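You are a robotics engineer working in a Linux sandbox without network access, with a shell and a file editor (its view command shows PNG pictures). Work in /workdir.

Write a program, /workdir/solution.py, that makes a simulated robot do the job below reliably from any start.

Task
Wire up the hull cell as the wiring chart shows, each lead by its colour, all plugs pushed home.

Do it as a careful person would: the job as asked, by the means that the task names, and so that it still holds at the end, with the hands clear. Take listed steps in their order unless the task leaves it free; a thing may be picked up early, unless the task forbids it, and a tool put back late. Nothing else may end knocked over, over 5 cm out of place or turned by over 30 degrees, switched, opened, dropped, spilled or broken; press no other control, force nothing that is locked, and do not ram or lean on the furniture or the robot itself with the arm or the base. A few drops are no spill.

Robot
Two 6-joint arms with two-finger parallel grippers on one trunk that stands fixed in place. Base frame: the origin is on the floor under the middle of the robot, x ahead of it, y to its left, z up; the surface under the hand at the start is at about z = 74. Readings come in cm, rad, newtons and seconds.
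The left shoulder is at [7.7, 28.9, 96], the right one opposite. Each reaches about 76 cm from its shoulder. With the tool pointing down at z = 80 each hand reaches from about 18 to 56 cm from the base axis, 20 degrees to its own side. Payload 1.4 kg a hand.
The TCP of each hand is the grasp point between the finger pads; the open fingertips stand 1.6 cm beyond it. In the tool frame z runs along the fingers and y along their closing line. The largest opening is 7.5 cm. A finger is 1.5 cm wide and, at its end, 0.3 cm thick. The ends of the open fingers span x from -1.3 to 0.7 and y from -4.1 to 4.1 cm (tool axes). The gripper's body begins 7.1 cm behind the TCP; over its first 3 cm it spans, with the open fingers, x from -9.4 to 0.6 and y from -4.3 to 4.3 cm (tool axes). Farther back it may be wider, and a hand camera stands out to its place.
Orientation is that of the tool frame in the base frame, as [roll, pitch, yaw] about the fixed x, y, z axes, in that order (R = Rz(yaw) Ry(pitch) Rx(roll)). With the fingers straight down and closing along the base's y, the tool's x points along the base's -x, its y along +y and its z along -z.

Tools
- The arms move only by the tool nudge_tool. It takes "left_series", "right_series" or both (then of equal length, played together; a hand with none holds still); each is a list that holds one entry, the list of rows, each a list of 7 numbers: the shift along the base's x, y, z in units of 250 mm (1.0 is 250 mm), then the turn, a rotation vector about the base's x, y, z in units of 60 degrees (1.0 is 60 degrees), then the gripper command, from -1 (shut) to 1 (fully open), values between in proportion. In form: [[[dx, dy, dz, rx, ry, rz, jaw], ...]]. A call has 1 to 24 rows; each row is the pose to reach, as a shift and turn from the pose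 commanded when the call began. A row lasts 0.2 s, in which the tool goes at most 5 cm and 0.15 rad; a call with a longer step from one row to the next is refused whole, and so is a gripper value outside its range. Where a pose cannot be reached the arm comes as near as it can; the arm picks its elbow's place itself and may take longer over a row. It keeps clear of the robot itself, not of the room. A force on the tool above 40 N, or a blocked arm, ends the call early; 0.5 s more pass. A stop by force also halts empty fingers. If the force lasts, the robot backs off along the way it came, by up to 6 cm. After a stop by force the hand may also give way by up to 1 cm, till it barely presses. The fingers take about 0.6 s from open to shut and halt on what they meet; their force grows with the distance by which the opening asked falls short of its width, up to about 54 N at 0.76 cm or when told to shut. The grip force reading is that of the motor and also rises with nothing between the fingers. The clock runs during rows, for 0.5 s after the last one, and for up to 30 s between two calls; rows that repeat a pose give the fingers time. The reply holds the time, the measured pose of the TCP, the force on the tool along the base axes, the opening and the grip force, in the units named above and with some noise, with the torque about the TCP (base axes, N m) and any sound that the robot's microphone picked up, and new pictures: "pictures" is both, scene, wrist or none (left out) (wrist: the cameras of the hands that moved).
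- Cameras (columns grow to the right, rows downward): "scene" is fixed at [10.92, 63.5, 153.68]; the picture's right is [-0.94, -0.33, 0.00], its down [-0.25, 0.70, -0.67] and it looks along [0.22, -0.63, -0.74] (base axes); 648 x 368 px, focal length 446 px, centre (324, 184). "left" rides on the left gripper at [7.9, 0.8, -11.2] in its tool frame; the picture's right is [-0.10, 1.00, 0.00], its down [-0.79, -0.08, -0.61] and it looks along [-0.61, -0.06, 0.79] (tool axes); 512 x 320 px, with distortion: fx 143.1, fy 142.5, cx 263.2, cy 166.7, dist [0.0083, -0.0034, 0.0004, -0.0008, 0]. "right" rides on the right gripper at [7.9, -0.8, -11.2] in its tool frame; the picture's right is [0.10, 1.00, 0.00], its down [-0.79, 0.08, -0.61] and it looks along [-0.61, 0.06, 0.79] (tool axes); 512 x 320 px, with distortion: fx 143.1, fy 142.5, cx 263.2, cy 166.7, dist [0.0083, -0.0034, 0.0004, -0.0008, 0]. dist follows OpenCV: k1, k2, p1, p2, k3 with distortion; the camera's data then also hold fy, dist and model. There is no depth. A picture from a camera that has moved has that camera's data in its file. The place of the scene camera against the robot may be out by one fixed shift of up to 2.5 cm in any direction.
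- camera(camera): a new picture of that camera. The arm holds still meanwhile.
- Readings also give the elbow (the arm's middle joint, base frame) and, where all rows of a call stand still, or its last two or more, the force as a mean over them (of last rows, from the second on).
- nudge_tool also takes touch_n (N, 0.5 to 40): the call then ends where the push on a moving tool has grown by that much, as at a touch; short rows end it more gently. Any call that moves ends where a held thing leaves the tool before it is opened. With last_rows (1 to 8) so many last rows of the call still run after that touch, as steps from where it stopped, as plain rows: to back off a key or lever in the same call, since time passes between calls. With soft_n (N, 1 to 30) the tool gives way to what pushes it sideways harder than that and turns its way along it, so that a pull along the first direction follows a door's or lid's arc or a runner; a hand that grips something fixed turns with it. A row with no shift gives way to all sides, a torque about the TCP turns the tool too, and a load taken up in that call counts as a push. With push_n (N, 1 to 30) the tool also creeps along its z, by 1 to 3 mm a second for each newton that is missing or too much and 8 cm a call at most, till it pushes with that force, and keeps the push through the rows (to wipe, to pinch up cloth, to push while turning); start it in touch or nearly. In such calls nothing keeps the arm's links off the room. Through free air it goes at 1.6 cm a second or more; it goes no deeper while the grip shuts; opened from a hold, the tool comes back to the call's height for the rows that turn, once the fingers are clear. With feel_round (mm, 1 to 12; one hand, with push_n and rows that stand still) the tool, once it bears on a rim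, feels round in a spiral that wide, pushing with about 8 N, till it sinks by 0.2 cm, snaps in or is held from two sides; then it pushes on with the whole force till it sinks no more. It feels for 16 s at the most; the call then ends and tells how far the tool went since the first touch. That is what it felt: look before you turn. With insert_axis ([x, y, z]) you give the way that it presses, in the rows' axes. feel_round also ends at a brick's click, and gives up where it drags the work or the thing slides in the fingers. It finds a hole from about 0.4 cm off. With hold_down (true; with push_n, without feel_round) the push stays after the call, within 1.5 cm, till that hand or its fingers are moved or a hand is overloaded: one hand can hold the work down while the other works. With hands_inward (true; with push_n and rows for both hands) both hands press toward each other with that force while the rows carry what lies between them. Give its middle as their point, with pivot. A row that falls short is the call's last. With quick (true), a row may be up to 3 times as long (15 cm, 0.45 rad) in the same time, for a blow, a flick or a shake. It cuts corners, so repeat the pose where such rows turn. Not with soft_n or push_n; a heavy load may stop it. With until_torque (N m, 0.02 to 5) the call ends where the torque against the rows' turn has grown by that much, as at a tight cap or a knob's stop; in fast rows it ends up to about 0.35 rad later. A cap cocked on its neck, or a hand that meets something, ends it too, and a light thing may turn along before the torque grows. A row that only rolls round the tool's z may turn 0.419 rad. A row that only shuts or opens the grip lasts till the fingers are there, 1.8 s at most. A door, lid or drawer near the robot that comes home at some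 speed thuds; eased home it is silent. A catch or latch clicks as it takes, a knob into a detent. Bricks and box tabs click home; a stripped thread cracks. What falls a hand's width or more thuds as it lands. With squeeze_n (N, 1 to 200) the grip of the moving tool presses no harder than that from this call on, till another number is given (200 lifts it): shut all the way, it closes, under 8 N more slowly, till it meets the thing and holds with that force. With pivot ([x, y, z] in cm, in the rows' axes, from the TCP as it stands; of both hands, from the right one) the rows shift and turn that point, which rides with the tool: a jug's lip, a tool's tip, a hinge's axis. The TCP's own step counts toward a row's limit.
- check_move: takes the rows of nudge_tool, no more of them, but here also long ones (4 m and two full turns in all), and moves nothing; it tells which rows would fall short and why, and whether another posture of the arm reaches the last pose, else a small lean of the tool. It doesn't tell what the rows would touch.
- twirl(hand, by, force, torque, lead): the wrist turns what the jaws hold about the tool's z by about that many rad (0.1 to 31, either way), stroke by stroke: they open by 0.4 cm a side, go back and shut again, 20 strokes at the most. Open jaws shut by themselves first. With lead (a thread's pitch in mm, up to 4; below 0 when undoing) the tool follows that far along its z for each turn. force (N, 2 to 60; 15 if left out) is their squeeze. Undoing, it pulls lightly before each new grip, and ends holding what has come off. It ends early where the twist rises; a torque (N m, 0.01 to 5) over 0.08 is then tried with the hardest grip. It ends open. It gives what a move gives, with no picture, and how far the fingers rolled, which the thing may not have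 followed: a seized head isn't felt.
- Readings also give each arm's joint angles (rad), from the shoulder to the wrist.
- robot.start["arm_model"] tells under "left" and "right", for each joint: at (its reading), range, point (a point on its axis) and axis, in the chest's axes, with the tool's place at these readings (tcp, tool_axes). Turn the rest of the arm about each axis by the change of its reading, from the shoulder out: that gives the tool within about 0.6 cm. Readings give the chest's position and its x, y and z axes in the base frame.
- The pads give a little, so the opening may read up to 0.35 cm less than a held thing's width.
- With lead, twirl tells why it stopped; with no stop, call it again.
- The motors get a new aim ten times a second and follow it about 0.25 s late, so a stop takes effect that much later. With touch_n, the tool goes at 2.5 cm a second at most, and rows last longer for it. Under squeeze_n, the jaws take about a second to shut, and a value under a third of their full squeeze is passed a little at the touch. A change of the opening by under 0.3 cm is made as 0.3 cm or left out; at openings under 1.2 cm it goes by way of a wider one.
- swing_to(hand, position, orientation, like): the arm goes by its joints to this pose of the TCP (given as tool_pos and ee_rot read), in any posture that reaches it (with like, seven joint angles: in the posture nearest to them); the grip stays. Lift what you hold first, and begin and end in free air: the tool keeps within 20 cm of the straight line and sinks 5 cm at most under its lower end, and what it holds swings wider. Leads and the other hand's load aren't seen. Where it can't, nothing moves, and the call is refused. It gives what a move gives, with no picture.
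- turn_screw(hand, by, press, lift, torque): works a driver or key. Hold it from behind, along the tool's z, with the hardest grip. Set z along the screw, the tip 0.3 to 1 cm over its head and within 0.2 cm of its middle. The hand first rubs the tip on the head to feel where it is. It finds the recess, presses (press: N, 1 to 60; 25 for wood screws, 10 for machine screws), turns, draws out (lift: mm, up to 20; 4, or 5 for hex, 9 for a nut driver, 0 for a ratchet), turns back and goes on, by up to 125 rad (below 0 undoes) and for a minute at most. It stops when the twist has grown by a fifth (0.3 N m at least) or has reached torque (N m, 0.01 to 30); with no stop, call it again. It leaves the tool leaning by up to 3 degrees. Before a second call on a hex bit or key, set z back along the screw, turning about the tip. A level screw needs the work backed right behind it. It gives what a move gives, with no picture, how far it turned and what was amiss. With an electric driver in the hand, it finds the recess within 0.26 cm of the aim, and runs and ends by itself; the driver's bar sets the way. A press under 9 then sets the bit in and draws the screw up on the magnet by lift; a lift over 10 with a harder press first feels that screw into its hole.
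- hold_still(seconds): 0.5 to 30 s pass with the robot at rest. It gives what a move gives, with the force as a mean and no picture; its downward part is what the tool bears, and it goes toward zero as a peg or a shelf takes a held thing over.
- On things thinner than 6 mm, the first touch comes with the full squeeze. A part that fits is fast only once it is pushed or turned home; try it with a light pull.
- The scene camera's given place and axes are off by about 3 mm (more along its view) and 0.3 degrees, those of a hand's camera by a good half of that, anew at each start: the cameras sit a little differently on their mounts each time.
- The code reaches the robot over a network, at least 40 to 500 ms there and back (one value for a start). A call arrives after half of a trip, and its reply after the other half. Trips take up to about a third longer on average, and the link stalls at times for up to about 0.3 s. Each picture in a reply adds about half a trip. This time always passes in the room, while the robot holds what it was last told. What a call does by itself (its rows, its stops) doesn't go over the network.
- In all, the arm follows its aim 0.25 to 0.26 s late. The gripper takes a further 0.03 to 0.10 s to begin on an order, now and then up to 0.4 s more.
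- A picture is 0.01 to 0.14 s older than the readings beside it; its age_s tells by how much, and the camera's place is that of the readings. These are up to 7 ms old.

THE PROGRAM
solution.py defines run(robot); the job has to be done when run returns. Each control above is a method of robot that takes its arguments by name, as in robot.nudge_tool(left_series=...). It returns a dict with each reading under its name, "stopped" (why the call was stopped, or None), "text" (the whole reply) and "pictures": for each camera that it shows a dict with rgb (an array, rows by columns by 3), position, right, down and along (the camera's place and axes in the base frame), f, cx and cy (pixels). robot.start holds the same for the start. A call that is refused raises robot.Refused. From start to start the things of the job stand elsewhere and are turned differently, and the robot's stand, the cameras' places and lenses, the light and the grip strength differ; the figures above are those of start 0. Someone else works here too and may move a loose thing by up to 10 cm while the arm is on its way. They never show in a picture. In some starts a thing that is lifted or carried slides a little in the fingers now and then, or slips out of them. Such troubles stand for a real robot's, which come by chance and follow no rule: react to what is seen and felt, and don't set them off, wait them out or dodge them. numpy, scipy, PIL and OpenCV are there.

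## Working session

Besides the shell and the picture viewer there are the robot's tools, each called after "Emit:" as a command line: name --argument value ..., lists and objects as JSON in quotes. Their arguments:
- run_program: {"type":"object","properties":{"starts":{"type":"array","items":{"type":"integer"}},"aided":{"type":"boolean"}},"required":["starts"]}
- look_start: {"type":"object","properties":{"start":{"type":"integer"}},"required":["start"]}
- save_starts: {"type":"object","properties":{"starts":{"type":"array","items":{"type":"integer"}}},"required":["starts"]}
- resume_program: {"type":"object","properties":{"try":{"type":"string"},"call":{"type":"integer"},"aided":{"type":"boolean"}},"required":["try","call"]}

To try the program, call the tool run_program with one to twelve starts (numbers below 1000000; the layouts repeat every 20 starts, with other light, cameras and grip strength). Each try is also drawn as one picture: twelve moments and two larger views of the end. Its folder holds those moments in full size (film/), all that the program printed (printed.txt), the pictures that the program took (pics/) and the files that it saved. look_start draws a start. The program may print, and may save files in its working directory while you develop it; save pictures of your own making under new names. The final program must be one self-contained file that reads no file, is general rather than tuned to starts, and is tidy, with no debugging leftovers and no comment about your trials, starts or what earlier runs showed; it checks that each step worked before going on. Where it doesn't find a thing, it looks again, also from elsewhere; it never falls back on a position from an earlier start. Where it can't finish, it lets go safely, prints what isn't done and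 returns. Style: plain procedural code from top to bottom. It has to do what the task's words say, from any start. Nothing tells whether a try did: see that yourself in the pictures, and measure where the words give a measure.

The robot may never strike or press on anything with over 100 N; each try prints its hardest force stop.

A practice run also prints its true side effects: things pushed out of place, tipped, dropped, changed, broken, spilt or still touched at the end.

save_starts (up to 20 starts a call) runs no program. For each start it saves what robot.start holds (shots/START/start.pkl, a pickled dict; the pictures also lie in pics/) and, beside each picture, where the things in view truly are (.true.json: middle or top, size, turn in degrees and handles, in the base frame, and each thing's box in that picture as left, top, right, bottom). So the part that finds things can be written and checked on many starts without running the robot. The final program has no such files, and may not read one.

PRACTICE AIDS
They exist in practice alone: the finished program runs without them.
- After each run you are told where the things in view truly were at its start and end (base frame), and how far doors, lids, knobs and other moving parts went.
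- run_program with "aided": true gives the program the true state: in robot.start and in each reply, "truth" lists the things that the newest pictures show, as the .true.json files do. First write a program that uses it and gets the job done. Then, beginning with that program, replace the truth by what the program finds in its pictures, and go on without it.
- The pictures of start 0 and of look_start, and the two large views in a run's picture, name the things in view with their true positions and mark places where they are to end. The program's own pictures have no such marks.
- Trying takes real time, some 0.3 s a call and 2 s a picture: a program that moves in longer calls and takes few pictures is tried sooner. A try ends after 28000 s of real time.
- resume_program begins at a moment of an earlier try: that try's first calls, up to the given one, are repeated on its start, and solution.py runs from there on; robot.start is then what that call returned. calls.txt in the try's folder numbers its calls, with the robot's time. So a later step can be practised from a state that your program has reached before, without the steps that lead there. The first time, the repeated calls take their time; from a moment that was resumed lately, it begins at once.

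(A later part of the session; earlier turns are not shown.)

```bash
cd /workdir && cat parts/e_plugs.py parts/f_motion.py
```

```text
# ---------------------------------------------------------------- finding the plugs

def device_boxes(job):
    return [(device_pose(job["state"], device), (0, -width / 2, 0), (depth, width / 2, height))
            for device, (depth, width, height) in DEVICES.items() if device in job["found"]]


def free_sockets(job, colour):
    return [socket for socket in CHART[colour] if socket not in job["plugged"]]


def loose_plugs(job, colour):
    return [plug for plug in job["loose"] if plug["colour"] == colour]


def foreign_plugs(job, colour):
    return [plug for plug in job["loose"] if plug["colour"] != colour]


def in_sight(job, view, spots, limit):
    """Which spots the picture shows, from no farther than limit."""
    eye, free = view["camera"][:3, 3], np.ones(view["lens"]["rgb"].shape[:2], np.float32)
    for polygon in view["covers"]:
        cv2.fillConvexPoly(free, polygon.round().astype(np.int32), 0)
    distance = np.linalg.norm(spots - eye, axis=-1)
    seen = (sample(cv2.erode(free, np.ones((7, 7))), pixels_of(view, spots)) > 0.9) & (distance < limit)
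    seen &= (spots - eye) @ view["camera"][:3, 2] > 0.35 * distance
    for box in device_boxes(job) + [SLAB]:
        seen &= ~box_hides(eye, spots, box)
    return seen


def is_on_table(job, spots):
    return (spots[..., :2] > np.subtract(job["edges"], 2)).all(-1)


def cord_behind(view, colour, frame):
    """How clearly a cord of the colour leads away from the sleeve, from 0 to 1."""
    bends = np.stack(np.meshgrid(np.linspace(-0.6, 0.6, 9), *[np.linspace(-0.6, 0.6, 7)] * 2), -1).reshape(-1, 3)
    angles = np.cumsum(bends[:, [0, 1, 1, 2, 2]], 1)
    along = np.stack([-np.cos(angles), np.sin(angles), 0 * angles], -1)
    line = 0.8 * np.cumsum(along, 1) - (BODY + SLEEVE, 0, 0.3)
    across = np.cross((0, 0, 0.9), along)
    level = view["level"][colour]
    middle, left, right = (sample(level, pixels_of(view, carry(frame, line + side * across)), np.nan)
                           for side in (0, 1, -1))
    ridge = (middle - np.maximum(left, right)) / max(0.7 * sample(level, pixels_of(view, frame[None, :3, 3]))[0], 0.1)
    ridge = np.minimum(ridge, 2 * sample(view["tone"][colour], pixels_of(view, carry(frame, line))))
    return np.nan_to_num(np.clip(ridge, -0.3, 1), nan=0.35).mean(1).max()


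def match_plug(view, colour, spot, yaws):
    """The score and pose of the plug lying near spot that best matches the picture."""
    eye, tone, matches = view["camera"][:3, 3], view["tone"][colour], []
    scale = view["lens"]["f"] / ((spot - eye) @ view["camera"][:3, 2])
    shifts = np.array(list(itertools.product(np.arange(-0.6, 0.61, 0.2), repeat=2))) * scale
    body = np.array(list(itertools.product((-1.2, -0.4, 0.4, 1.2), (-0.45, 0.45), (-0.45, 0.45))))
    neck = np.array([(-BODY - 0.4, 0, 0), (-BODY - 0.8, 0, 0), (-BODY - SLEEVE, 0, 0)])
    for yaw in yaws:
        frame = flat_pose(*spot, yaw)
        points, normals = rim(outlines(view, frame, plug_shape()))
        around = (points + normals * max(0.3 * scale, 1.5))[::len(points) // 30 + 1]
        around = around[outside(view["covers"], around) > 2]
        if len(around) > 8:
            inside, sleeve = (sample(tone, pixels_of(view, carry(frame, part)) + shifts[:, None]).mean(1)
                              for part in (body, neck))
            score = 0.8 * inside + 0.2 * sleeve - sample(tone, around + shifts[:, None]).mean(1)
            ray = rays_of(view, [pixels_of(view, spot) + shifts[score.argmax()]])[0]
            matches.append((score.max(), flat_pose(*(eye + ray * (spot[2] - eye[2]) / ray[2]), yaw)))
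    matches = sorted(matches, key=lambda match: -match[0])[:8]
    return max([(score + 0.3 * cord_behind(view, colour, frame), frame) for score, frame in matches],
               key=lambda match: match[0], default=(-1, None))


def fit_plug(view, colour, frame, prior, covers, reaches=(2.5, 1.5, 1.5)):
    """Refine a plug's pose; prior is the covariance of its shifts and turns, about its own axes."""
    def moved(numbers):
        return frame @ pose(numbers[:3], turn(numbers[3:]))

    fit = fit_outline(view, colour, lambda numbers: outlines(view, moved(numbers), plug_shape()),
                      np.zeros(6), prior, covers, reaches)
    if fit is None:
        return None
    points = rim(outlines(view, moved(fit[0]), plug_shape()))[0]
    points = points[((points > 3) & (points + 4 < view["bright"].shape[::-1])).all(1)]
    return {"colour": colour, "pose": moved(fit[0]), "doubt": fit[1], "view": view, "edges": fit[2],
            "range": np.linalg.norm(frame[:3, 3] - view["camera"][:3, 3]),
            "share": fit[2] / max((outside(covers, points) > 2.5).sum(), 12)}


def best_start(view, colour, frame, shifts, covers):
    """The plug's pose after whichever of the shifts, in its own axes, lays its outline best round the colour."""
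    def score(start):
        points, normals = rim(outlines(view, start, plug_shape()))
        free = outside(covers, points + 2 * normals) > 1
        inner, outer = (sample(view["tone"][colour], (points + step * normals)[free]) for step in (-1.5, 2))
        return (inner - outer).sum() / max(free.sum(), 12)

    return max((frame @ pose(shift) for shift in shifts), key=score)


def plugs_in(view, colour, spots, seen):
    """The plugs of a colour that lie at any of the seen spots, which form a grid over the table."""
    tone = sample(view["tone"][colour], pixels_of(view, spots))
    heap = cv2.GaussianBlur(tone, (0, 0), 2.4)
    peak = heap - cv2.GaussianBlur(tone, (0, 0), 8)
    seen = seen & (heap > 0.42) & (peak > 0.25) & (peak >= ndimage.maximum_filter(peak, 13))
    plugs = []
    for spot in spots[seen][np.argsort(-peak[seen])][:8]:
        score, frame = match_plug(view, colour, spot, np.arange(0, 360, 15) * DEG)
        plug = None
        if score > 0.65:
            plug = fit_plug(view, colour, frame, doubt(0.6, 0.6, 0.2, 0.05, 0.06, 0.2), view["covers"])
        note("plug", colour, spot, score, plug and plug["share"], plug and cord_behind(view, colour, plug["pose"]), plug and plug["pose"][:3, 3], plug and heading(plug["pose"]) / DEG, plug and plug["range"])
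        if plug and plug["share"] > (0.5 if plug["range"] < CLOSE else 0.65):
            if plug["share"] > 0.9 or cord_behind(view, colour, plug["pose"]) > 0.25:
                if all(distance_between(plug["pose"], other["pose"]) > 1.2 for other in plugs):
                    plugs.append(plug)
    return plugs


def table_spots(height):
    xs, ys = np.arange(13, 66, 0.25), np.arange(-60, 65, 0.25)
    return np.stack(np.meshgrid(xs, ys, TABLE + height, indexing="ij"), -1)[:, :, 0]


def cords_in(job, view, colour):
    """The straight stretches of the colour's cord that the view shows, each as if a plug lay there."""
    spots = table_spots(CORD)
    tone = sample(view["tone"][colour], pixels_of(view, spots))
    ridge = cv2.GaussianBlur(tone, (0, 0), 1) - cv2.GaussianBlur(tone, (0, 0), 4)
    seen = in_sight(job, view, spots, 30) & is_on_table(job, spots - (3, 3, 0)) & (spots[..., 1] < job["span"][1] + 3)
    for box in device_boxes(job):
        seen &= box_distance(spots, box) > 1.5
    lines = np.stack(np.meshgrid(np.linspace(-2, 2, 11), (0, 0.8, -0.8), 0), -1)[:, :, 0]
    yaws, stretches = np.arange(0, 180, 6) * DEG, []
    lines = np.array([carry(flat_pose(0, 0, 0, yaw), lines) for yaw in yaws])
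    seen &= (ridge > 0.12) & (ridge >= np.minimum(*(ndimage.maximum_filter1d(ridge, 5, axis) for axis in (0, 1))))
    for spot in spots[seen][np.argsort(-ridge[seen])]:
        if any(np.linalg.norm(spot - stretch["pose"][:3, 3]) < 1.5 for stretch in stretches):
            continue
        tones = sample(view["tone"][colour], pixels_of(view, spot + lines))
        scores = np.percentile(tones[:, 0], 25, axis=-1) - tones[:, 1:].mean(-1).max(1)
        if scores.max() > (0.6 if colour == "black" else 0.3):
            frame = flat_pose(*spot[:2], TABLE + HALF, yaws[cv2.blur(scores, (1, 3)).argmax()])
            stretches.append({"colour": colour, "pose": frame, "view": view})
    return stretches


def note_plugs(job, view):
    """Bring the list of loose plugs up to date, and return those that the view shows."""
    view, spots = without_shadows(view), table_spots(HALF)
    job["views"].append(view)
    seen = in_sight(job, view, spots, 34) & is_on_table(job, spots)
    found = [plug for colour in CHART if free_sockets(job, colour) for plug in plugs_in(view, colour, spots, seen)
             if plug["range"] < CLOSE or sum(is_same(plug, decoy) for decoy in job["decoys"]) < 2]
    for lead in job["leads"].values():
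        lead["chance"] = lead["chance"] * (1 - 0.8 * in_sight(job, view, GROUND, 30))
    job["loose"] = [old for old in job["loose"] if not any(is_same(old, plug) for plug in found)]
    for old in job["loose"]:
        if in_sight(job, view, old["pose"][None, :3, 3], CLOSE)[0]:
            forget(job, old)
    job["loose"] = found + job["loose"]
    return found


def is_same(plug, other):
    return plug["colour"] == other["colour"] and distance_between(plug["pose"], other["pose"]) < 4


def ground_near(spot):
    return 1 / (1 + ((GROUND - spot)[:, :2] ** 2).sum(1) / 7 ** 2) ** 2


def expect_plug(job, colour, spot):
    """Note that a plug is to be looked for near spot."""
    job["leads"][colour]["chance"] = ground_near(spot)


def forget(job, plug):
    job["loose"] = [other for other in job["loose"] if other is not plug]
    expect_plug(job, plug["colour"], plug["pose"][:3, 3])


# ---------------------------------------------------------------- moving

class Trouble(Exception):
    """A step didn't work."""


def joints_for(job, hand, goal, near=None, margin=0.04):
    """The readings at which the tool truly is at goal, or None if it is out of reach."""
    arm, errors = job["arms"][hand], job["state"][arm_part(hand)]
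    offsets = errors[:6] + arm["slack"]
    if near is None:
        away = goal[:3, 3] - 15 * goal[:3, 2] - arm["points"][0]
        near = np.array([-SIDE[hand] * np.arctan2(away[1], away[0]), 0.6, 1.2, 0.6, np.pi / 2, 0]) - offsets
    joints = solve(arm, shifted(goal, -errors[6:]), near + offsets)
    if joints is None or np.minimum(joints - offsets - arm["low"], arm["high"] - joints + offsets).min() < margin:
        return None
    return joints - offsets


def pose_at(job, hand, joints):
    return true_pose(job, hand, joints + job["arms"][hand]["slack"], job["state"])


@functools.cache
def hand_points(gap):
    """Points all over the fingers, the gripper's body, the wrist and the camera, in the tool frame."""
    gap, shares = max(gap, 2 * HALF), np.linspace(0, 1, 6)[:, None]
    fingers = [a + shares * (b - a) for part in finger_shape(gap) for a, b in itertools.combinations(part, 2)]
    body = list(itertools.product(np.linspace(-9.4, 0.6, 5), np.linspace(-4.6, 4.6, 5), (-7.1, -10.1)))
    wrist = [circle(z, 3.8, 8)[:, ::-1] - (4.4, 0, 0) for z in (-13, -17, -21)]
    camera = list(itertools.product((4.5, 7.2, 9.9), (-2, 0, 2), (-10.3, -13.3)))
    return np.vstack(fingers + [body, camera] + wrist)


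def obstacles(job, hand):
    """Boxes that a hand has to keep out of."""
    plugs = [(seated_pose(job, socket), (-BODY - SLEEVE - 1, -HALF, -HALF), (BODY, HALF, HALF))
             for socket in job["plugged"]]
    other = (tool_pose(job, OTHER[hand]), (-10, -5, -24), (10, 5, 2))
    return device_boxes(job) + plugs + [SLAB, other]


def clearance(tool, points, boxes):
    return min(box_distance(carry(tool, points), box).min() for box in boxes)


def deck_gap(job, hand, joints):
    """The hand's distance from the deck as the robot reckons it; the robot won't go where there is none."""
    return clearance(forward(job["arms"][hand], joints)[0], hand_points(2 * HALF), [SLAB])


def line_to(job, hand, start, goal, joints, margin=0.02):
    """Joint angles along a straight line of the tool, or None."""
    step = difference(goal, start)
    count = int(max(np.linalg.norm(step[:3]) / 2, np.linalg.norm(step[3:]) / 0.1)) + 1
    path = []
    for share in np.arange(1, count + 1) / count:
        joints = joints_for(job, hand, between(start, goal, share), joints, margin)
        if joints is None:
            return None
        path.append(joints)
    return path


def sweep_to(start, goal):
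    """Joint angles along a straight line of the joints."""
    count = int(np.abs(goal - start).sum() / 0.08) + 1
    return list(start + (goal - start) * (np.arange(1, count + 1) / count)[:, None])


def route(job, hand, goal, room):
    """A short path to goal that leaves room to everything known and doesn't stretch the held lead."""
    arm, start = job["arms"][hand], tool_pose(job, hand)
    end = joints_for(job, hand, goal, margin=0.02)
    if end is None:
        return None
    points, boxes, held = hand_points(arm["opening"]), obstacles(job, hand), arm["held"]
    if held:
        points = np.vstack([points, carry(held["grip"], [(x, 0, -HALF) for x in (-BODY, BODY, BODY + PIN)])])
    ends = [(frame[:3, 3], clearance(frame, points, boxes), carry(frame, points)[:, 2].min() - TABLE)
            for frame in (start, goal)]
    least_gap = min(0.7, deck_gap(job, hand, arm["joints"]) - 0.1)

    def is_clear(path):
        for joints in path or []:
            tool = pose_at(job, hand, joints)
            if deck_gap(job, hand, joints) < least_gap:
                return False
            gain = [0.15 * np.linalg.norm(tool[:3, 3] - place) - 0.2 for place, _, _ in ends]
            if clearance(tool, points, boxes) < min(room, ends[0][1] + gain[0], ends[1][1] + gain[1]):
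                return False
            if carry(tool, points)[:, 2].min() - TABLE < min(6.0, ends[0][2] + gain[0], ends[1][2] + gain[1]):
                return False
            if held and held["anchor"] is not None:
                if np.linalg.norm(tool[:3, 3] - held["anchor"]) > max(held["range"], *(
                        np.linalg.norm(place - held["anchor"]) + 1 for place, _, _ in ends)):
                    return False
        return path is not None

    path = line_to(job, hand, start, goal, arm["joints"])
    if is_clear(path):
        return path
    for height, inward in itertools.product((0, 84, 88, 93, 99, 105), (0, 0.5, 1)):
        ways = [shifted(frame, (inward * (30 - frame[0, 3]), 0, max(height - frame[2, 3], 0)))
                for frame in (start, goal)]
        rise = line_to(job, hand, start, ways[0], arm["joints"], 0)
        fall = line_to(job, hand, goal, ways[1], end, 0)
        if is_clear(rise) and is_clear(fall):
            for across in (line_to(job, hand, *ways, rise[-1]), sweep_to(rise[-1], fall[-1])):
                if is_clear(across):
                    return rise + across + fall[::-1] + [end]
    return None


def nudge(job, hand, steps, **options):
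    """Send rows given as shifts and rotation vectors from the pose now commanded."""
    jaw = np.clip(job["arms"][hand]["opening"] / 3.75 - 1, -1, 1)
    rows = [np.r_[step[:3] / 25, step[3:] / (60 * DEG), jaw].tolist() for step in steps]
    try:
        take_in(job, job["robot"].nudge_tool(**{hand + "_series": [rows]}, **options))
    except job["robot"].Refused as refusal:
        raise Trouble("a move was refused: " + str(refusal)) from refusal
    why = job["reply"]["stopped"] or next((key for key in job["reply"] if "out of reach" in key), None)
    if why:
        job["arms"][hand].update(aim=job["arms"][hand]["joints"], stopped=True)
        raise Trouble(str(why))


def drive(job, hand, aims):
    """Give the joints these aims one after another."""
    arm = job["arms"][hand]
    aims = list(np.clip(aims, arm["low"] + 0.025, arm["high"] - 0.025))
    rows, frames = [arm["aim"]], [forward(arm, arm["aim"])[0]]
    for aim in aims + aims[-1:]:
        step, last = difference(forward(arm, aim)[0], frames[-1]), rows[-1]
        count = int(max(np.linalg.norm(step[:3]) / 4.5, np.linalg.norm(step[3:]) / 0.135,
                        abs(aim[2] - last[2]) / (0.03 + 0.04 * aim[2] ** 2))) + 1    # a stretched arm swings easily
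        rows += [last + (aim - last) * k / count for k in range(1, count + 1)]
        frames += [forward(arm, row)[0] for row in rows[-count:]]
    for first in range(0, len(rows) - 1, 24):
        nudge(job, hand, [difference(frame, frames[first]) for frame in frames[first + 1:first + 25]])
    arm["aim"] = aims[-1]


def follow(job, hand, path):
    """Run along joint angles; each joint is aimed past its goal by what friction and play will take."""
    arm = job["arms"][hand]
    aims, joints, lead = [], arm["joints"] + arm["lash"], np.clip(arm["aim"] - arm["joints"], -FRICTION, FRICTION)
    for goal in path:
        moves = np.abs(goal - joints) > 0.0015
        lead = np.where(moves, np.sign(goal - joints) * (FRICTION + BACKLASH), lead)
        joints = np.where(moves, goal, joints)
        aims.append(joints + lead)
    drive(job, hand, aims)
    note("lag", hand, (arm["aim"] - arm["joints"]) * 1e3)


def slide(job, hand, goal):
    """Go in a straight line, as far as it is in reach."""
    start = tool_pose(job, hand)
    for share in (1, 0.8, 0.6, 0.4):
        path = line_to(job, hand, start, between(start, goal, share), job["arms"][hand]["joints"], 0)
        if path is not None:
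            return follow(job, hand, path)
    return None


def travel(job, hand, goal):
    path = route(job, hand, goal, 2.0) or route(job, hand, goal, 1.0) or route(job, hand, goal, 0.2)
    if path is None:
        raise Trouble("there is no clear way")
    follow(job, hand, path)
    job["arms"][hand]["droop"] *= 0.5
    if distance_between(tool_pose(job, hand), goal) > 3:
        job["arms"][hand]["stopped"] = True
        raise Trouble("the hand didn't get there")


def shake(job, hand, middle, rows, ramp):
    """Aim at middle with a slight, dying shake that frees the joints of their friction.

    The joints swing against one another, so that the tool itself hardly does.
    """
    arm, count = job["arms"][hand], np.arange(rows)
    slope = jacobian(arm, middle)[1][:3] * [[1], [1], [2]]
    swings = [FRICTION * (first, 1, *rest) for first, *rest in itertools.product((1, -1), repeat=5)]
    swing = min(swings, key=lambda swing: np.linalg.norm(slope @ swing))
    shares, sizes = np.minimum((count + 1) / ramp, 1), np.linspace(3.0, 0.4, rows) * (-1) ** count
    aims = [arm["aim"] + (middle - arm["aim"]) * share + size * swing for share, size in zip(shares, sizes)]
    drive(job, hand, aims + [middle])


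def find_aim(job, hand):
    """After a stop it isn't known what the joints aim at. In free air, shaken loose, they show it."""
    arm = job["arms"][hand]
    if arm["stopped"]:
        shake(job, hand, arm["aim"], 11, 1)
        say("AIM", hand, (arm["aim"] - arm["joints"]) * 1e3)
        arm.update(aim=arm["joints"], stopped=bool(arm["held"]))


def settle(job, hand, goal, tolerance):
    """Bring the tool exactly to a nearby goal in free air, and learn how far the joints droop there."""
    arm = job["arms"][hand]
    joints = joints_for(job, hand, goal, arm["joints"], 0)
    if joints is None:
        raise Trouble("a pose is out of reach")
    if distance_between(tool_pose(job, hand), goal) > 3:
        slide(job, hand, goal)
    for _ in range(3):
        shake(job, hand, joints + arm["droop"], 13, 4)
        arm["droop"] = np.clip(arm["droop"] + 0.6 * (joints - arm["joints"]), -2 * FRICTION, 2 * FRICTION)
        note("settle", hand, difference(goal, tool_pose(job, hand))[:3], arm["droop"] * 1e3)
        if distance_between(tool_pose(job, hand), goal) < tolerance:
            return
    if distance_between(tool_pose(job, hand), goal) > 1:
        raise Trouble("the hand didn't get there")


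def set_fingers(job, hand, opening, squeeze=200):
    job["arms"][hand]["opening"] = opening
    nudge(job, hand, [np.zeros(6)] * 3, squeeze_n=squeeze)


def look(job, hand, search=()):
    """Take a picture with a hand's camera, and learn from the sockets that it shows."""
    if job["arms"][hand]["joints"][2] < 1.3:
        take_in(job, job["robot"].hold_still(seconds=0.8))
    view = job["view"] = new_view(job, hand, job["robot"].camera(camera=hand)["pictures"][hand])
    sight_sockets(job, view, search)
    seen(job, view)
    return view
```

```bash
cd /workdir && cat parts/h_plan.py
```

```text
# ---------------------------------------------------------------- choosing what to do next

def new_grip(skew, tilt, lean, firm=False, back=False, high=0.0):
    """A way to take a plug. The closing fingers take out the skew; only a firm grip serves for plugging in."""
    return {"skew": skew * DEG, "tilt": tilt * DEG, "lean": lean * DEG, "firm": firm, "back": back, "high": high,
            "opening": 3.0 + abs(skew) / 25, "bite": BITE if firm else 0.0,
            "cost": (skew / 25) ** 2 + abs(lean) / 10 + (0 if firm else abs(tilt) / 40 + high)}


def firm_grips():
    return [new_grip(skew, 46, lean, True) for skew in (0, 12, -12, 25, -25) for lean in (0, 15, -15)]


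def shifting_grips():
    return [new_grip(skew, tilt, lean, False, back, high)
            for skew in (0, 20, -20, 40, -40) for tilt in (0, 20, -15, -30, 40) for lean in (0, 15, -15, 30, -30)
            for back in (False, True) for high in ((0, 0.55) if lean == 0 else (0,))]


def grasp_pose(plug, grip):
    """The tool's pose with the fingertips astride the plug, and the plug's pose in the tool once they shut."""
    spot, yaw = carry(plug, (-grip["bite"], 0, 0)), heading(plug) + grip["skew"]
    facing = yaw + np.pi * grip["back"]
    tool = hand_pose((0, 0, 0), facing, grip["tilt"], grip["lean"])
    tool = shifted(tool, spot - carry(tool, (-0.3, 0, 1.0)))
    lowest = carry(tool, np.vstack(finger_shape(2 * HALF)))[:, 2].min()
    leaning = turn((0, 0, facing)) @ turn((grip["lean"], 0, 0))
    tool = shifted(tool, leaning[:, 2] * (spot[2] - HALF + grip["high"] - lowest) / leaning[2, 2])
    taken = pose(spot, leaning @ turn((0, 0, yaw - facing)) @ turn((0, -np.arcsin(plug[2, 0]), 0)))
    return tool, inverse(tool) @ taken @ pose((grip["bite"], 0, 0))


def usual_grip():
    """The pose in the tool of a plug that was taken firmly as it lay flat."""
    return grasp_pose(flat_pose(0, 0, TABLE + HALF, 0), firm_grips()[0])[1]


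def lifted(tool, height, ahead=0.0):
    """The tool's pose moved up and forward within the plane between the fingers."""
    onward = np.cross(tool[:3, 1], (0, 0, 1))
    onward /= np.linalg.norm(onward)
    return shifted(tool, ahead * onward + height * np.cross(onward, tool[:3, 1]))


def can_stand(job, hand, tools, gap, margin=0.7):
    """Whether the hand can take all these poses with ease and without touching anything."""
    boxes, joints = obstacles(job, hand)[:-1], None
    if any(clearance(tool, hand_points(gap), boxes) < margin for tool in tools):
        return False
    for tool in tools:
        joints = joints_for(job, hand, tool, joints, 0.06)
        if joints is None or joints[2] < 0.35 or deck_gap(job, hand, joints) < 1:
            return False
    return True


def hover_pose(job, hand, plug, grip):
    """A pose from which the camera looks closely and steeply down on the plug; or None."""
    for share in (0.3, 0.65, 1):
        tool = lifted(grasp_pose(plug, dict(grip, tilt=share * grip["tilt"]))[0], 8, 2)
        if can_stand(job, hand, [tool], grip["opening"]):
            return tool
    return None


def other_things(plug, points):
    """How much there is of anything but the plug's own lead at each point, from 0 to 1; nan where it is hidden."""
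    view = plug["view"]
    pixels = pixels_of(view, points)
    tones = [sample(view["tone"][colour], pixels, np.nan) for colour in CHART if colour != plug["colour"]]
    return np.where(outside(view["covers"], pixels) > 1, np.max(tones, axis=0), np.nan)


def clutter(job, plug, grip):
    """How much of other things lies where the fingertips come down: up to 1 for cords, more for another plug."""
    x, y, _ = carry(plug["pose"], (-grip["bite"], 0, 0))
    frame = flat_pose(x, y, TABLE + 0.4, heading(plug["pose"]) + grip["skew"])
    finger = grip["opening"] / 2
    zone = np.array(list(itertools.product(np.linspace(-1.5, 1.0, 8), np.linspace(0.9, finger + 0.4, 6), [0])))
    worst = max(np.nan_to_num(other_things(plug, carry(frame, zone * (1, side, 1)))).mean() for side in (1, -1))
    swept = (frame, (-2.2, -finger - 0.9, -1), (1.7, finger + 0.9, 1))
    axis = np.linspace((-BODY - SLEEVE, 0, 0), (BODY + PIN, 0, 0), 10)
    near = sum(box_distance(carry(other["pose"], axis), swept).min() < 0
               for other in foreign_plugs(job, plug["colour"]))
    return min(3 * worst, 1) * (0.3 if grip["high"] else 1) + 0.6 * near


def likeness(grip, other):
    """How much alike two grips are, from 0 to 1."""
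    steps = {"skew": 25 * DEG, "lean": 15 * DEG, "tilt": 60 * DEG, "high": 0.55}
    return max(1 - sum(abs(grip[key] - other[key]) / step for key, step in steps.items()), 0)


def misses_at(job, plug):
    return [miss for miss in job["misses"] if is_same(miss["plug"], plug)]


def choose_grip(job, hand, plug, grips, margin=0.7):
    """The cheapest of the grips that the hand can manage, as a step; or None."""
    misses = [miss for miss in misses_at(job, plug) if miss["hand"] == hand and not miss["socket"]]
    kinds = {(grip["skew"], grip["high"]): grip for grip in grips}
    mess = {kind: clutter(job, plug, grip) if "view" in plug else 0 for kind, grip in kinds.items()}
    costs = [grip["cost"] + (9 if grip["firm"] else 5) * mess[grip["skew"], grip["high"]]
             + sum(1 + 2 * likeness(miss["grip"], grip) for miss in misses if miss["grip"]["firm"] == grip["firm"])
             for grip in grips]
    for k in np.argsort(costs, kind="stable"):
        tool = grasp_pose(plug["pose"], grips[k])[0]
        if can_stand(job, hand, [tool, lifted(tool, 5)], grips[k]["opening"], margin):
            hover = hover_pose(job, hand, plug["pose"], grips[k])
            if hover is not None:
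                return {"cost": costs[k], "hand": hand, "plug": plug, "grip": grips[k], "hover": hover, "socket": None}
    return None


def socket_cost(job, hand, socket):
    """How awkward it is for the hand to push a plug into the socket; None if it can't."""
    neighbours = [box for device, box in zip(DEVICES, device_boxes(job)) if device != SOCKETS[socket][0]]
    joints = None
    for place in ((-6.5, 0, 3), (-2.1, 0, -2), (1, 0, 0)):
        tool = seated_pose(job, socket) @ pose(place) @ inverse(usual_grip())
        joints = joints_for(job, hand, tool, joints, 0.1)
        if joints is None or joints[2] < 0.7 or clearance(tool, hand_points(2 * HALF), neighbours) < -1.5:
            return None
    misses = sum((miss["hand"], miss["socket"]) == (hand, socket) for miss in job["misses"])
    return 3 * max(1.3 - joints[2], 0) + 1.5 * misses


def socket_costs(job, colour):
    costs = {(hand, socket): socket_cost(job, hand, socket) for hand in HANDS for socket in free_sockets(job, colour)}
    return {key: cost for key, cost in costs.items() if cost is not None}


def crowding(job, plug, socket):
    """How near to the loops of the finished leads the lead's other plug will come to lie."""
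    others = [other for other in loose_plugs(job, plug["colour"]) if other is not plug]
    span = [seated_pose(job, taken)[1, 3] for taken in job["plugged"]]
    if not others or not span:
        return 0
    y, reach = seated_pose(job, socket)[1, 3], LEAD_LENGTH[plug["colour"]] - 6
    end = np.clip(others[0]["pose"][1, 3], y - reach, y + reach)
    return np.clip(8 - max(end - max(span), min(span) - end), 0, 12) / 5


def shove_risk(job, plug, spot, share):
    """How far the stiff cord may push the lead's other plug out of bounds when this one is carried to spot.

    That plug goes forward by up to the given share of what the two come nearer.
    """
    colour = plug["colour"]
    if anchor_of(job, colour) is not None:
        return 0
    behind = plug["pose"] @ flat_pose(-LEAD_LENGTH[colour], 0, 0, np.pi)
    others = [other["pose"] for other in loose_plugs(job, colour) if not is_same(other, plug)]
    other = min(others, key=lambda other: distance_between(other, behind), default=behind)
    push = share * max(distance_between(plug["pose"], other) - np.linalg.norm((spot - other[:3, 3])[:2]), 0)
    x, y, _ = carry(other, (push, 0, 0))
    return np.clip(max(max(job["edges"][0], 17) + 3 - x, job["edges"][1] + 3 - y, y - job["span"][1] - 6), 0, push)


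def plugging_steps(job, plug, sockets, margin=0.7):
    """For each hand the best way to take the plug straight to a socket; sockets holds what each costs."""
    steps, natural = [], free_sockets(job, plug["colour"])[0 if plug["pose"][1, 0] > 0 else -1]
    for hand in HANDS:
        costs = [(cost + 2.5 * (socket != natural), socket) for (by, socket), cost in sockets.items() if by == hand]
        step = choose_grip(job, hand, plug, firm_grips(), margin) if costs else None
        if step:
            steps.append(dict(step, socket=min(costs)[1], cost=step["cost"] + min(costs)[0], grip_cost=step["cost"]))
    return steps


def steps_for(job, plug, sockets):
    """The ways to plug it in or, where it can't be gripped well as it lies, to shift it first.

    A step without a hand stands for drawing it out by its cord.
    """
    steps = plugging_steps(job, plug, sockets)
    best = min(steps, key=lambda step: step["grip_cost"], default={"cost": 0, "grip_cost": np.inf})
    lead = job["leads"][plug["colour"]]
    price = 2.5 + lead["shifts"]
    if best["grip_cost"] > price:
        price += max(best["cost"] - best["grip_cost"], 0)
        shifts = [choose_grip(job, hand, plug, shifting_grips()) for hand in HANDS]
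        steps += [dict(step, cost=step["cost"] + price) for step in shifts if step]
        if lead["tugs"] < 6:
            steps.append({"cost": price + 2.9 + 1.5 * lead["tugs"], "hand": None, "plug": plug, "socket": None})
    return [dict(step, sockets=sockets) for step in steps]


def clearing_steps(job, step):
    """The ways to shift a plug that would lie under the step's socket or be buried by the lead's loop."""
    colour, steps = step["plug"]["colour"], []
    for plug in job["loose"] if step["socket"] else []:
        buried = plug["colour"] != colour and loop_gap(job, colour, plug["pose"]) < 4.5
        tries = len(misses_at(job, plug)) + job["leads"][plug["colour"]]["shifts"]
        if plug is not step["plug"] and (buried or is_under(job, plug["pose"], step["socket"])) and tries < 4:
            steps += steps_for(job, plug, {})
    return steps


def loop_gap(job, colour, frame):
    """How far a plug lies from where the lead's loop will rest on the table once it is plugged in."""
    angles = np.linspace(0, np.pi, 21)[:, None]
    bulge = (-7 - 12 * np.sin(angles)) * (1, 0, 0)
    left, right = (carry(socket_pose(job["state"], socket), bulge) for socket in CHART[colour])
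    return np.linalg.norm((left + (right - left) * (1 - np.cos(angles)) / 2 - frame[:3, 3])[:, :2], axis=1).min()


def is_under(job, frame, socket):
    ahead, side, _ = carry(inverse(socket_pose(job["state"], socket)), frame[:3, 3])
    return ahead > -9 and abs(side) < 5


def anchor_of(job, colour):
    """Where the cord leaves the lead's other plug if that is plugged in, or None."""
    taken = [socket for socket in CHART[colour] if socket in job["plugged"]]
    return carry(seated_pose(job, taken[0]), (-BODY - SLEEVE - 2, 0, 0)) if taken else None


def tether(job, colour):
    """The spot where the lead is held fast, or None, and how far its loose plug can go from there."""
    anchor, lead = anchor_of(job, colour), job["leads"][colour]
    if lead["caught"] is None:
        return anchor, LEAD_LENGTH[colour]
    if anchor is None:
        return lead["caught"], lead["long_end"] + 1
    return lead["caught"], LEAD_LENGTH[colour] + 4 - np.linalg.norm(lead["caught"] - anchor)


def place_cost(job, plug, frame):
    """How poor a spot frame is for the plug: far off, crowded, or where a loop will come to lie."""
    colour, move = plug["colour"], frame[:3, 3] - plug["pose"][:3, 3]
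    anchor, length = tether(job, colour)
    if anchor is not None and np.linalg.norm(carry(frame, (-6, 0, 0)) - anchor) > length - 9:
        return np.inf
    if np.linalg.norm(move) < 4 or any(is_under(job, frame, socket) for socket in SOCKETS):
        return np.inf
    patch = np.stack(np.meshgrid(np.linspace(-4, 4, 11), np.linspace(-5, 5, 21), -0.4), -1).reshape(-1, 3)
    things = np.nan_to_num(other_things(plug, carry(frame, patch)), nan=0.025)
    cost = 42 * np.average(things, weights=np.exp(-0.5 * (patch ** 2).sum(1) / 2.6 ** 2))
    cost += 4 * shove_risk(job, plug, frame[:3, 3], 1)
    if anchor is not None:    # a slack cord bends and pushes the plug about
        cost += max(length - 11 - np.linalg.norm(frame[:3, 3] - anchor), 0) / 5
    cord = np.linspace(carry(frame, (2, 0, 0)), carry(plug["pose"], (-18, 0, 0)), 12)
    cost += sum(max(5 - np.linalg.norm(cord - other["pose"][:3, 3], axis=1).min(), 0)
                for other in job["loose"] if other is not plug)
    earlier = job["order"][:job["order"].index(colour)]
    for other in CHART:
        if other in earlier or (other != colour and anchor_of(job, other) is not None):
            cost += np.clip(8 - loop_gap(job, other, frame), 0, 8) / 1.5
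    return cost + (np.linalg.norm(move) + max(-move @ plug["pose"][:3, 0], 0) + 2 * max(move[0], 0)) / 10


def sprung_back(job, plug, frame):
    """The pose that a cord which is fast at its other end gives the plug when that is let go at frame."""
    anchor = tether(job, plug["colour"])[0]
    pulls = [] if anchor is None else [np.arctan2(*(frame[:3, 3] - anchor)[1::-1]), heading(plug["pose"])]
    return frame @ flat_pose(0, 0, 0, 0.3 * sum(wrapped(pull - heading(frame)) for pull in pulls))


def place_for(job, step):
    """The tool's pose for laying the plug on a clear spot, if possible one where it can be gripped firmly."""
    hand, plug, grip = step["hand"], step["plug"], step["grip"]
    sockets, places, best = socket_costs(job, plug["colour"]), [], (np.inf, None)
    (near, right), (low, high) = job["edges"], job["span"]
    ys = np.arange(max(right + 6, low - 7), min(high, max(33, plug["pose"][1, 3])), 3)
    for x, y in itertools.product(np.arange(max(near + 5, 24), 49, 3), ys):
        for swing in (0, 30, -30, 60, -60, 90, -90) if abs(y - plug["pose"][1, 3]) < 27 else ():
            frame = flat_pose(x, y, TABLE + HALF, heading(plug["pose"]) + swing * DEG)
            places.append((place_cost(job, plug, frame) + abs(swing) / 90, frame))
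    for cost, frame in sorted(places, key=lambda place: place[0])[:400]:
        tool = grasp_pose(frame @ flat_pose(0, 0, 0, -grip["skew"]), grip)[0]
        if cost < best[0] and can_stand(job, hand, [tool, lifted(tool, 7)], grip["opening"], 1.5):
            steps = plugging_steps(job, {"colour": plug["colour"], "pose": sprung_back(job, plug, frame)}, sockets, 2.5)
            cost += min([0.5 * step["grip_cost"] for step in steps], default=3 + abs(frame[0, 3] - 33) / 5)
            best = min(best, (cost, tool), key=lambda entry: entry[0])
    if best[1] is None:
        raise Trouble("there is no place for the plug")
    return best[1]


def leads_in_order(job):
    """The unfinished leads. One that is begun comes first; one that keeps failing has to wait, and is given up."""
    misses = {colour: [miss for miss in job["misses"] if miss["plug"]["colour"] == colour] for colour in CHART}
    setbacks = {colour: job["leads"][colour]["shifts"] + sum(4 if miss["socket"] else 1 for miss in misses[colour])
                for colour in CHART}
    colours = [colour for colour in job["order"] if free_sockets(job, colour) and setbacks[colour] < 26]
    return sorted(colours, key=lambda colour: (len(misses[colour]) // 5, len(free_sockets(job, colour))))


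def is_cornered(job, plug):
    """Whether the plug lies so near a device, the deck or the edge that moving its cord might take it out of reach."""
    spot = plug["pose"][:3, 3]
    room = min(spot[0] - max(job["edges"][0] - 1, 15), *(box_distance(spot, box) for box in device_boxes(job)))
    return len(misses_at(job, plug)) < 3 and room < 6


def best_step(job, plug, sockets):
    """The best thing to do with a plug, counting what becomes of the lead's other plug; as a list of one or none.

    Of a lead that is caught under a device, the short end has to wait.
    """
    caught = job["leads"][plug["colour"]]["caught"]
    is_short = caught is not None and np.linalg.norm(plug["pose"][:3, 3] - caught) < 16
    steps = [] if is_short and anchor_of(job, plug["colour"]) is None else steps_for(job, plug, sockets)
    for step in steps:
        step["cost"] += 10 * max(0.7 - plug["share"], 0)
        if step["socket"]:
            spot = carry(seated_pose(job, step["socket"]), (-9, 0, 0))
            step["cost"] += crowding(job, plug, step["socket"]) + min(shove_risk(job, plug, spot, 0.6), 4)
        else:
            step["cost"] += 1
    return sorted(steps, key=lambda step: step["cost"])[:1]


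def plan(job):
    """The next step: a plug, a hand, a grip and, unless it is only to be shifted, a socket. None if there is none.

    A lead of which only one plug can be gripped is hoisted by that one, which brings the other into the open.
    """
    for colour in leads_in_order(job):
        sockets = socket_costs(job, colour)
        steps = [step for plug in loose_plugs(job, colour) for step in best_step(job, plug, sockets)]
        handy = [step for step in steps if step["hand"]]
        cornered = [step for step in handy if is_cornered(job, step["plug"])]
        if steps:
            best = min(cornered or handy or steps, key=lambda step: step["cost"])
            best["hoist"] = len(handy) < 2 and anchor_of(job, colour) is None and job["leads"][colour]["caught"] is None
            return min(clearing_steps(job, best), key=lambda step: step["cost"], default=best)
    return None
```

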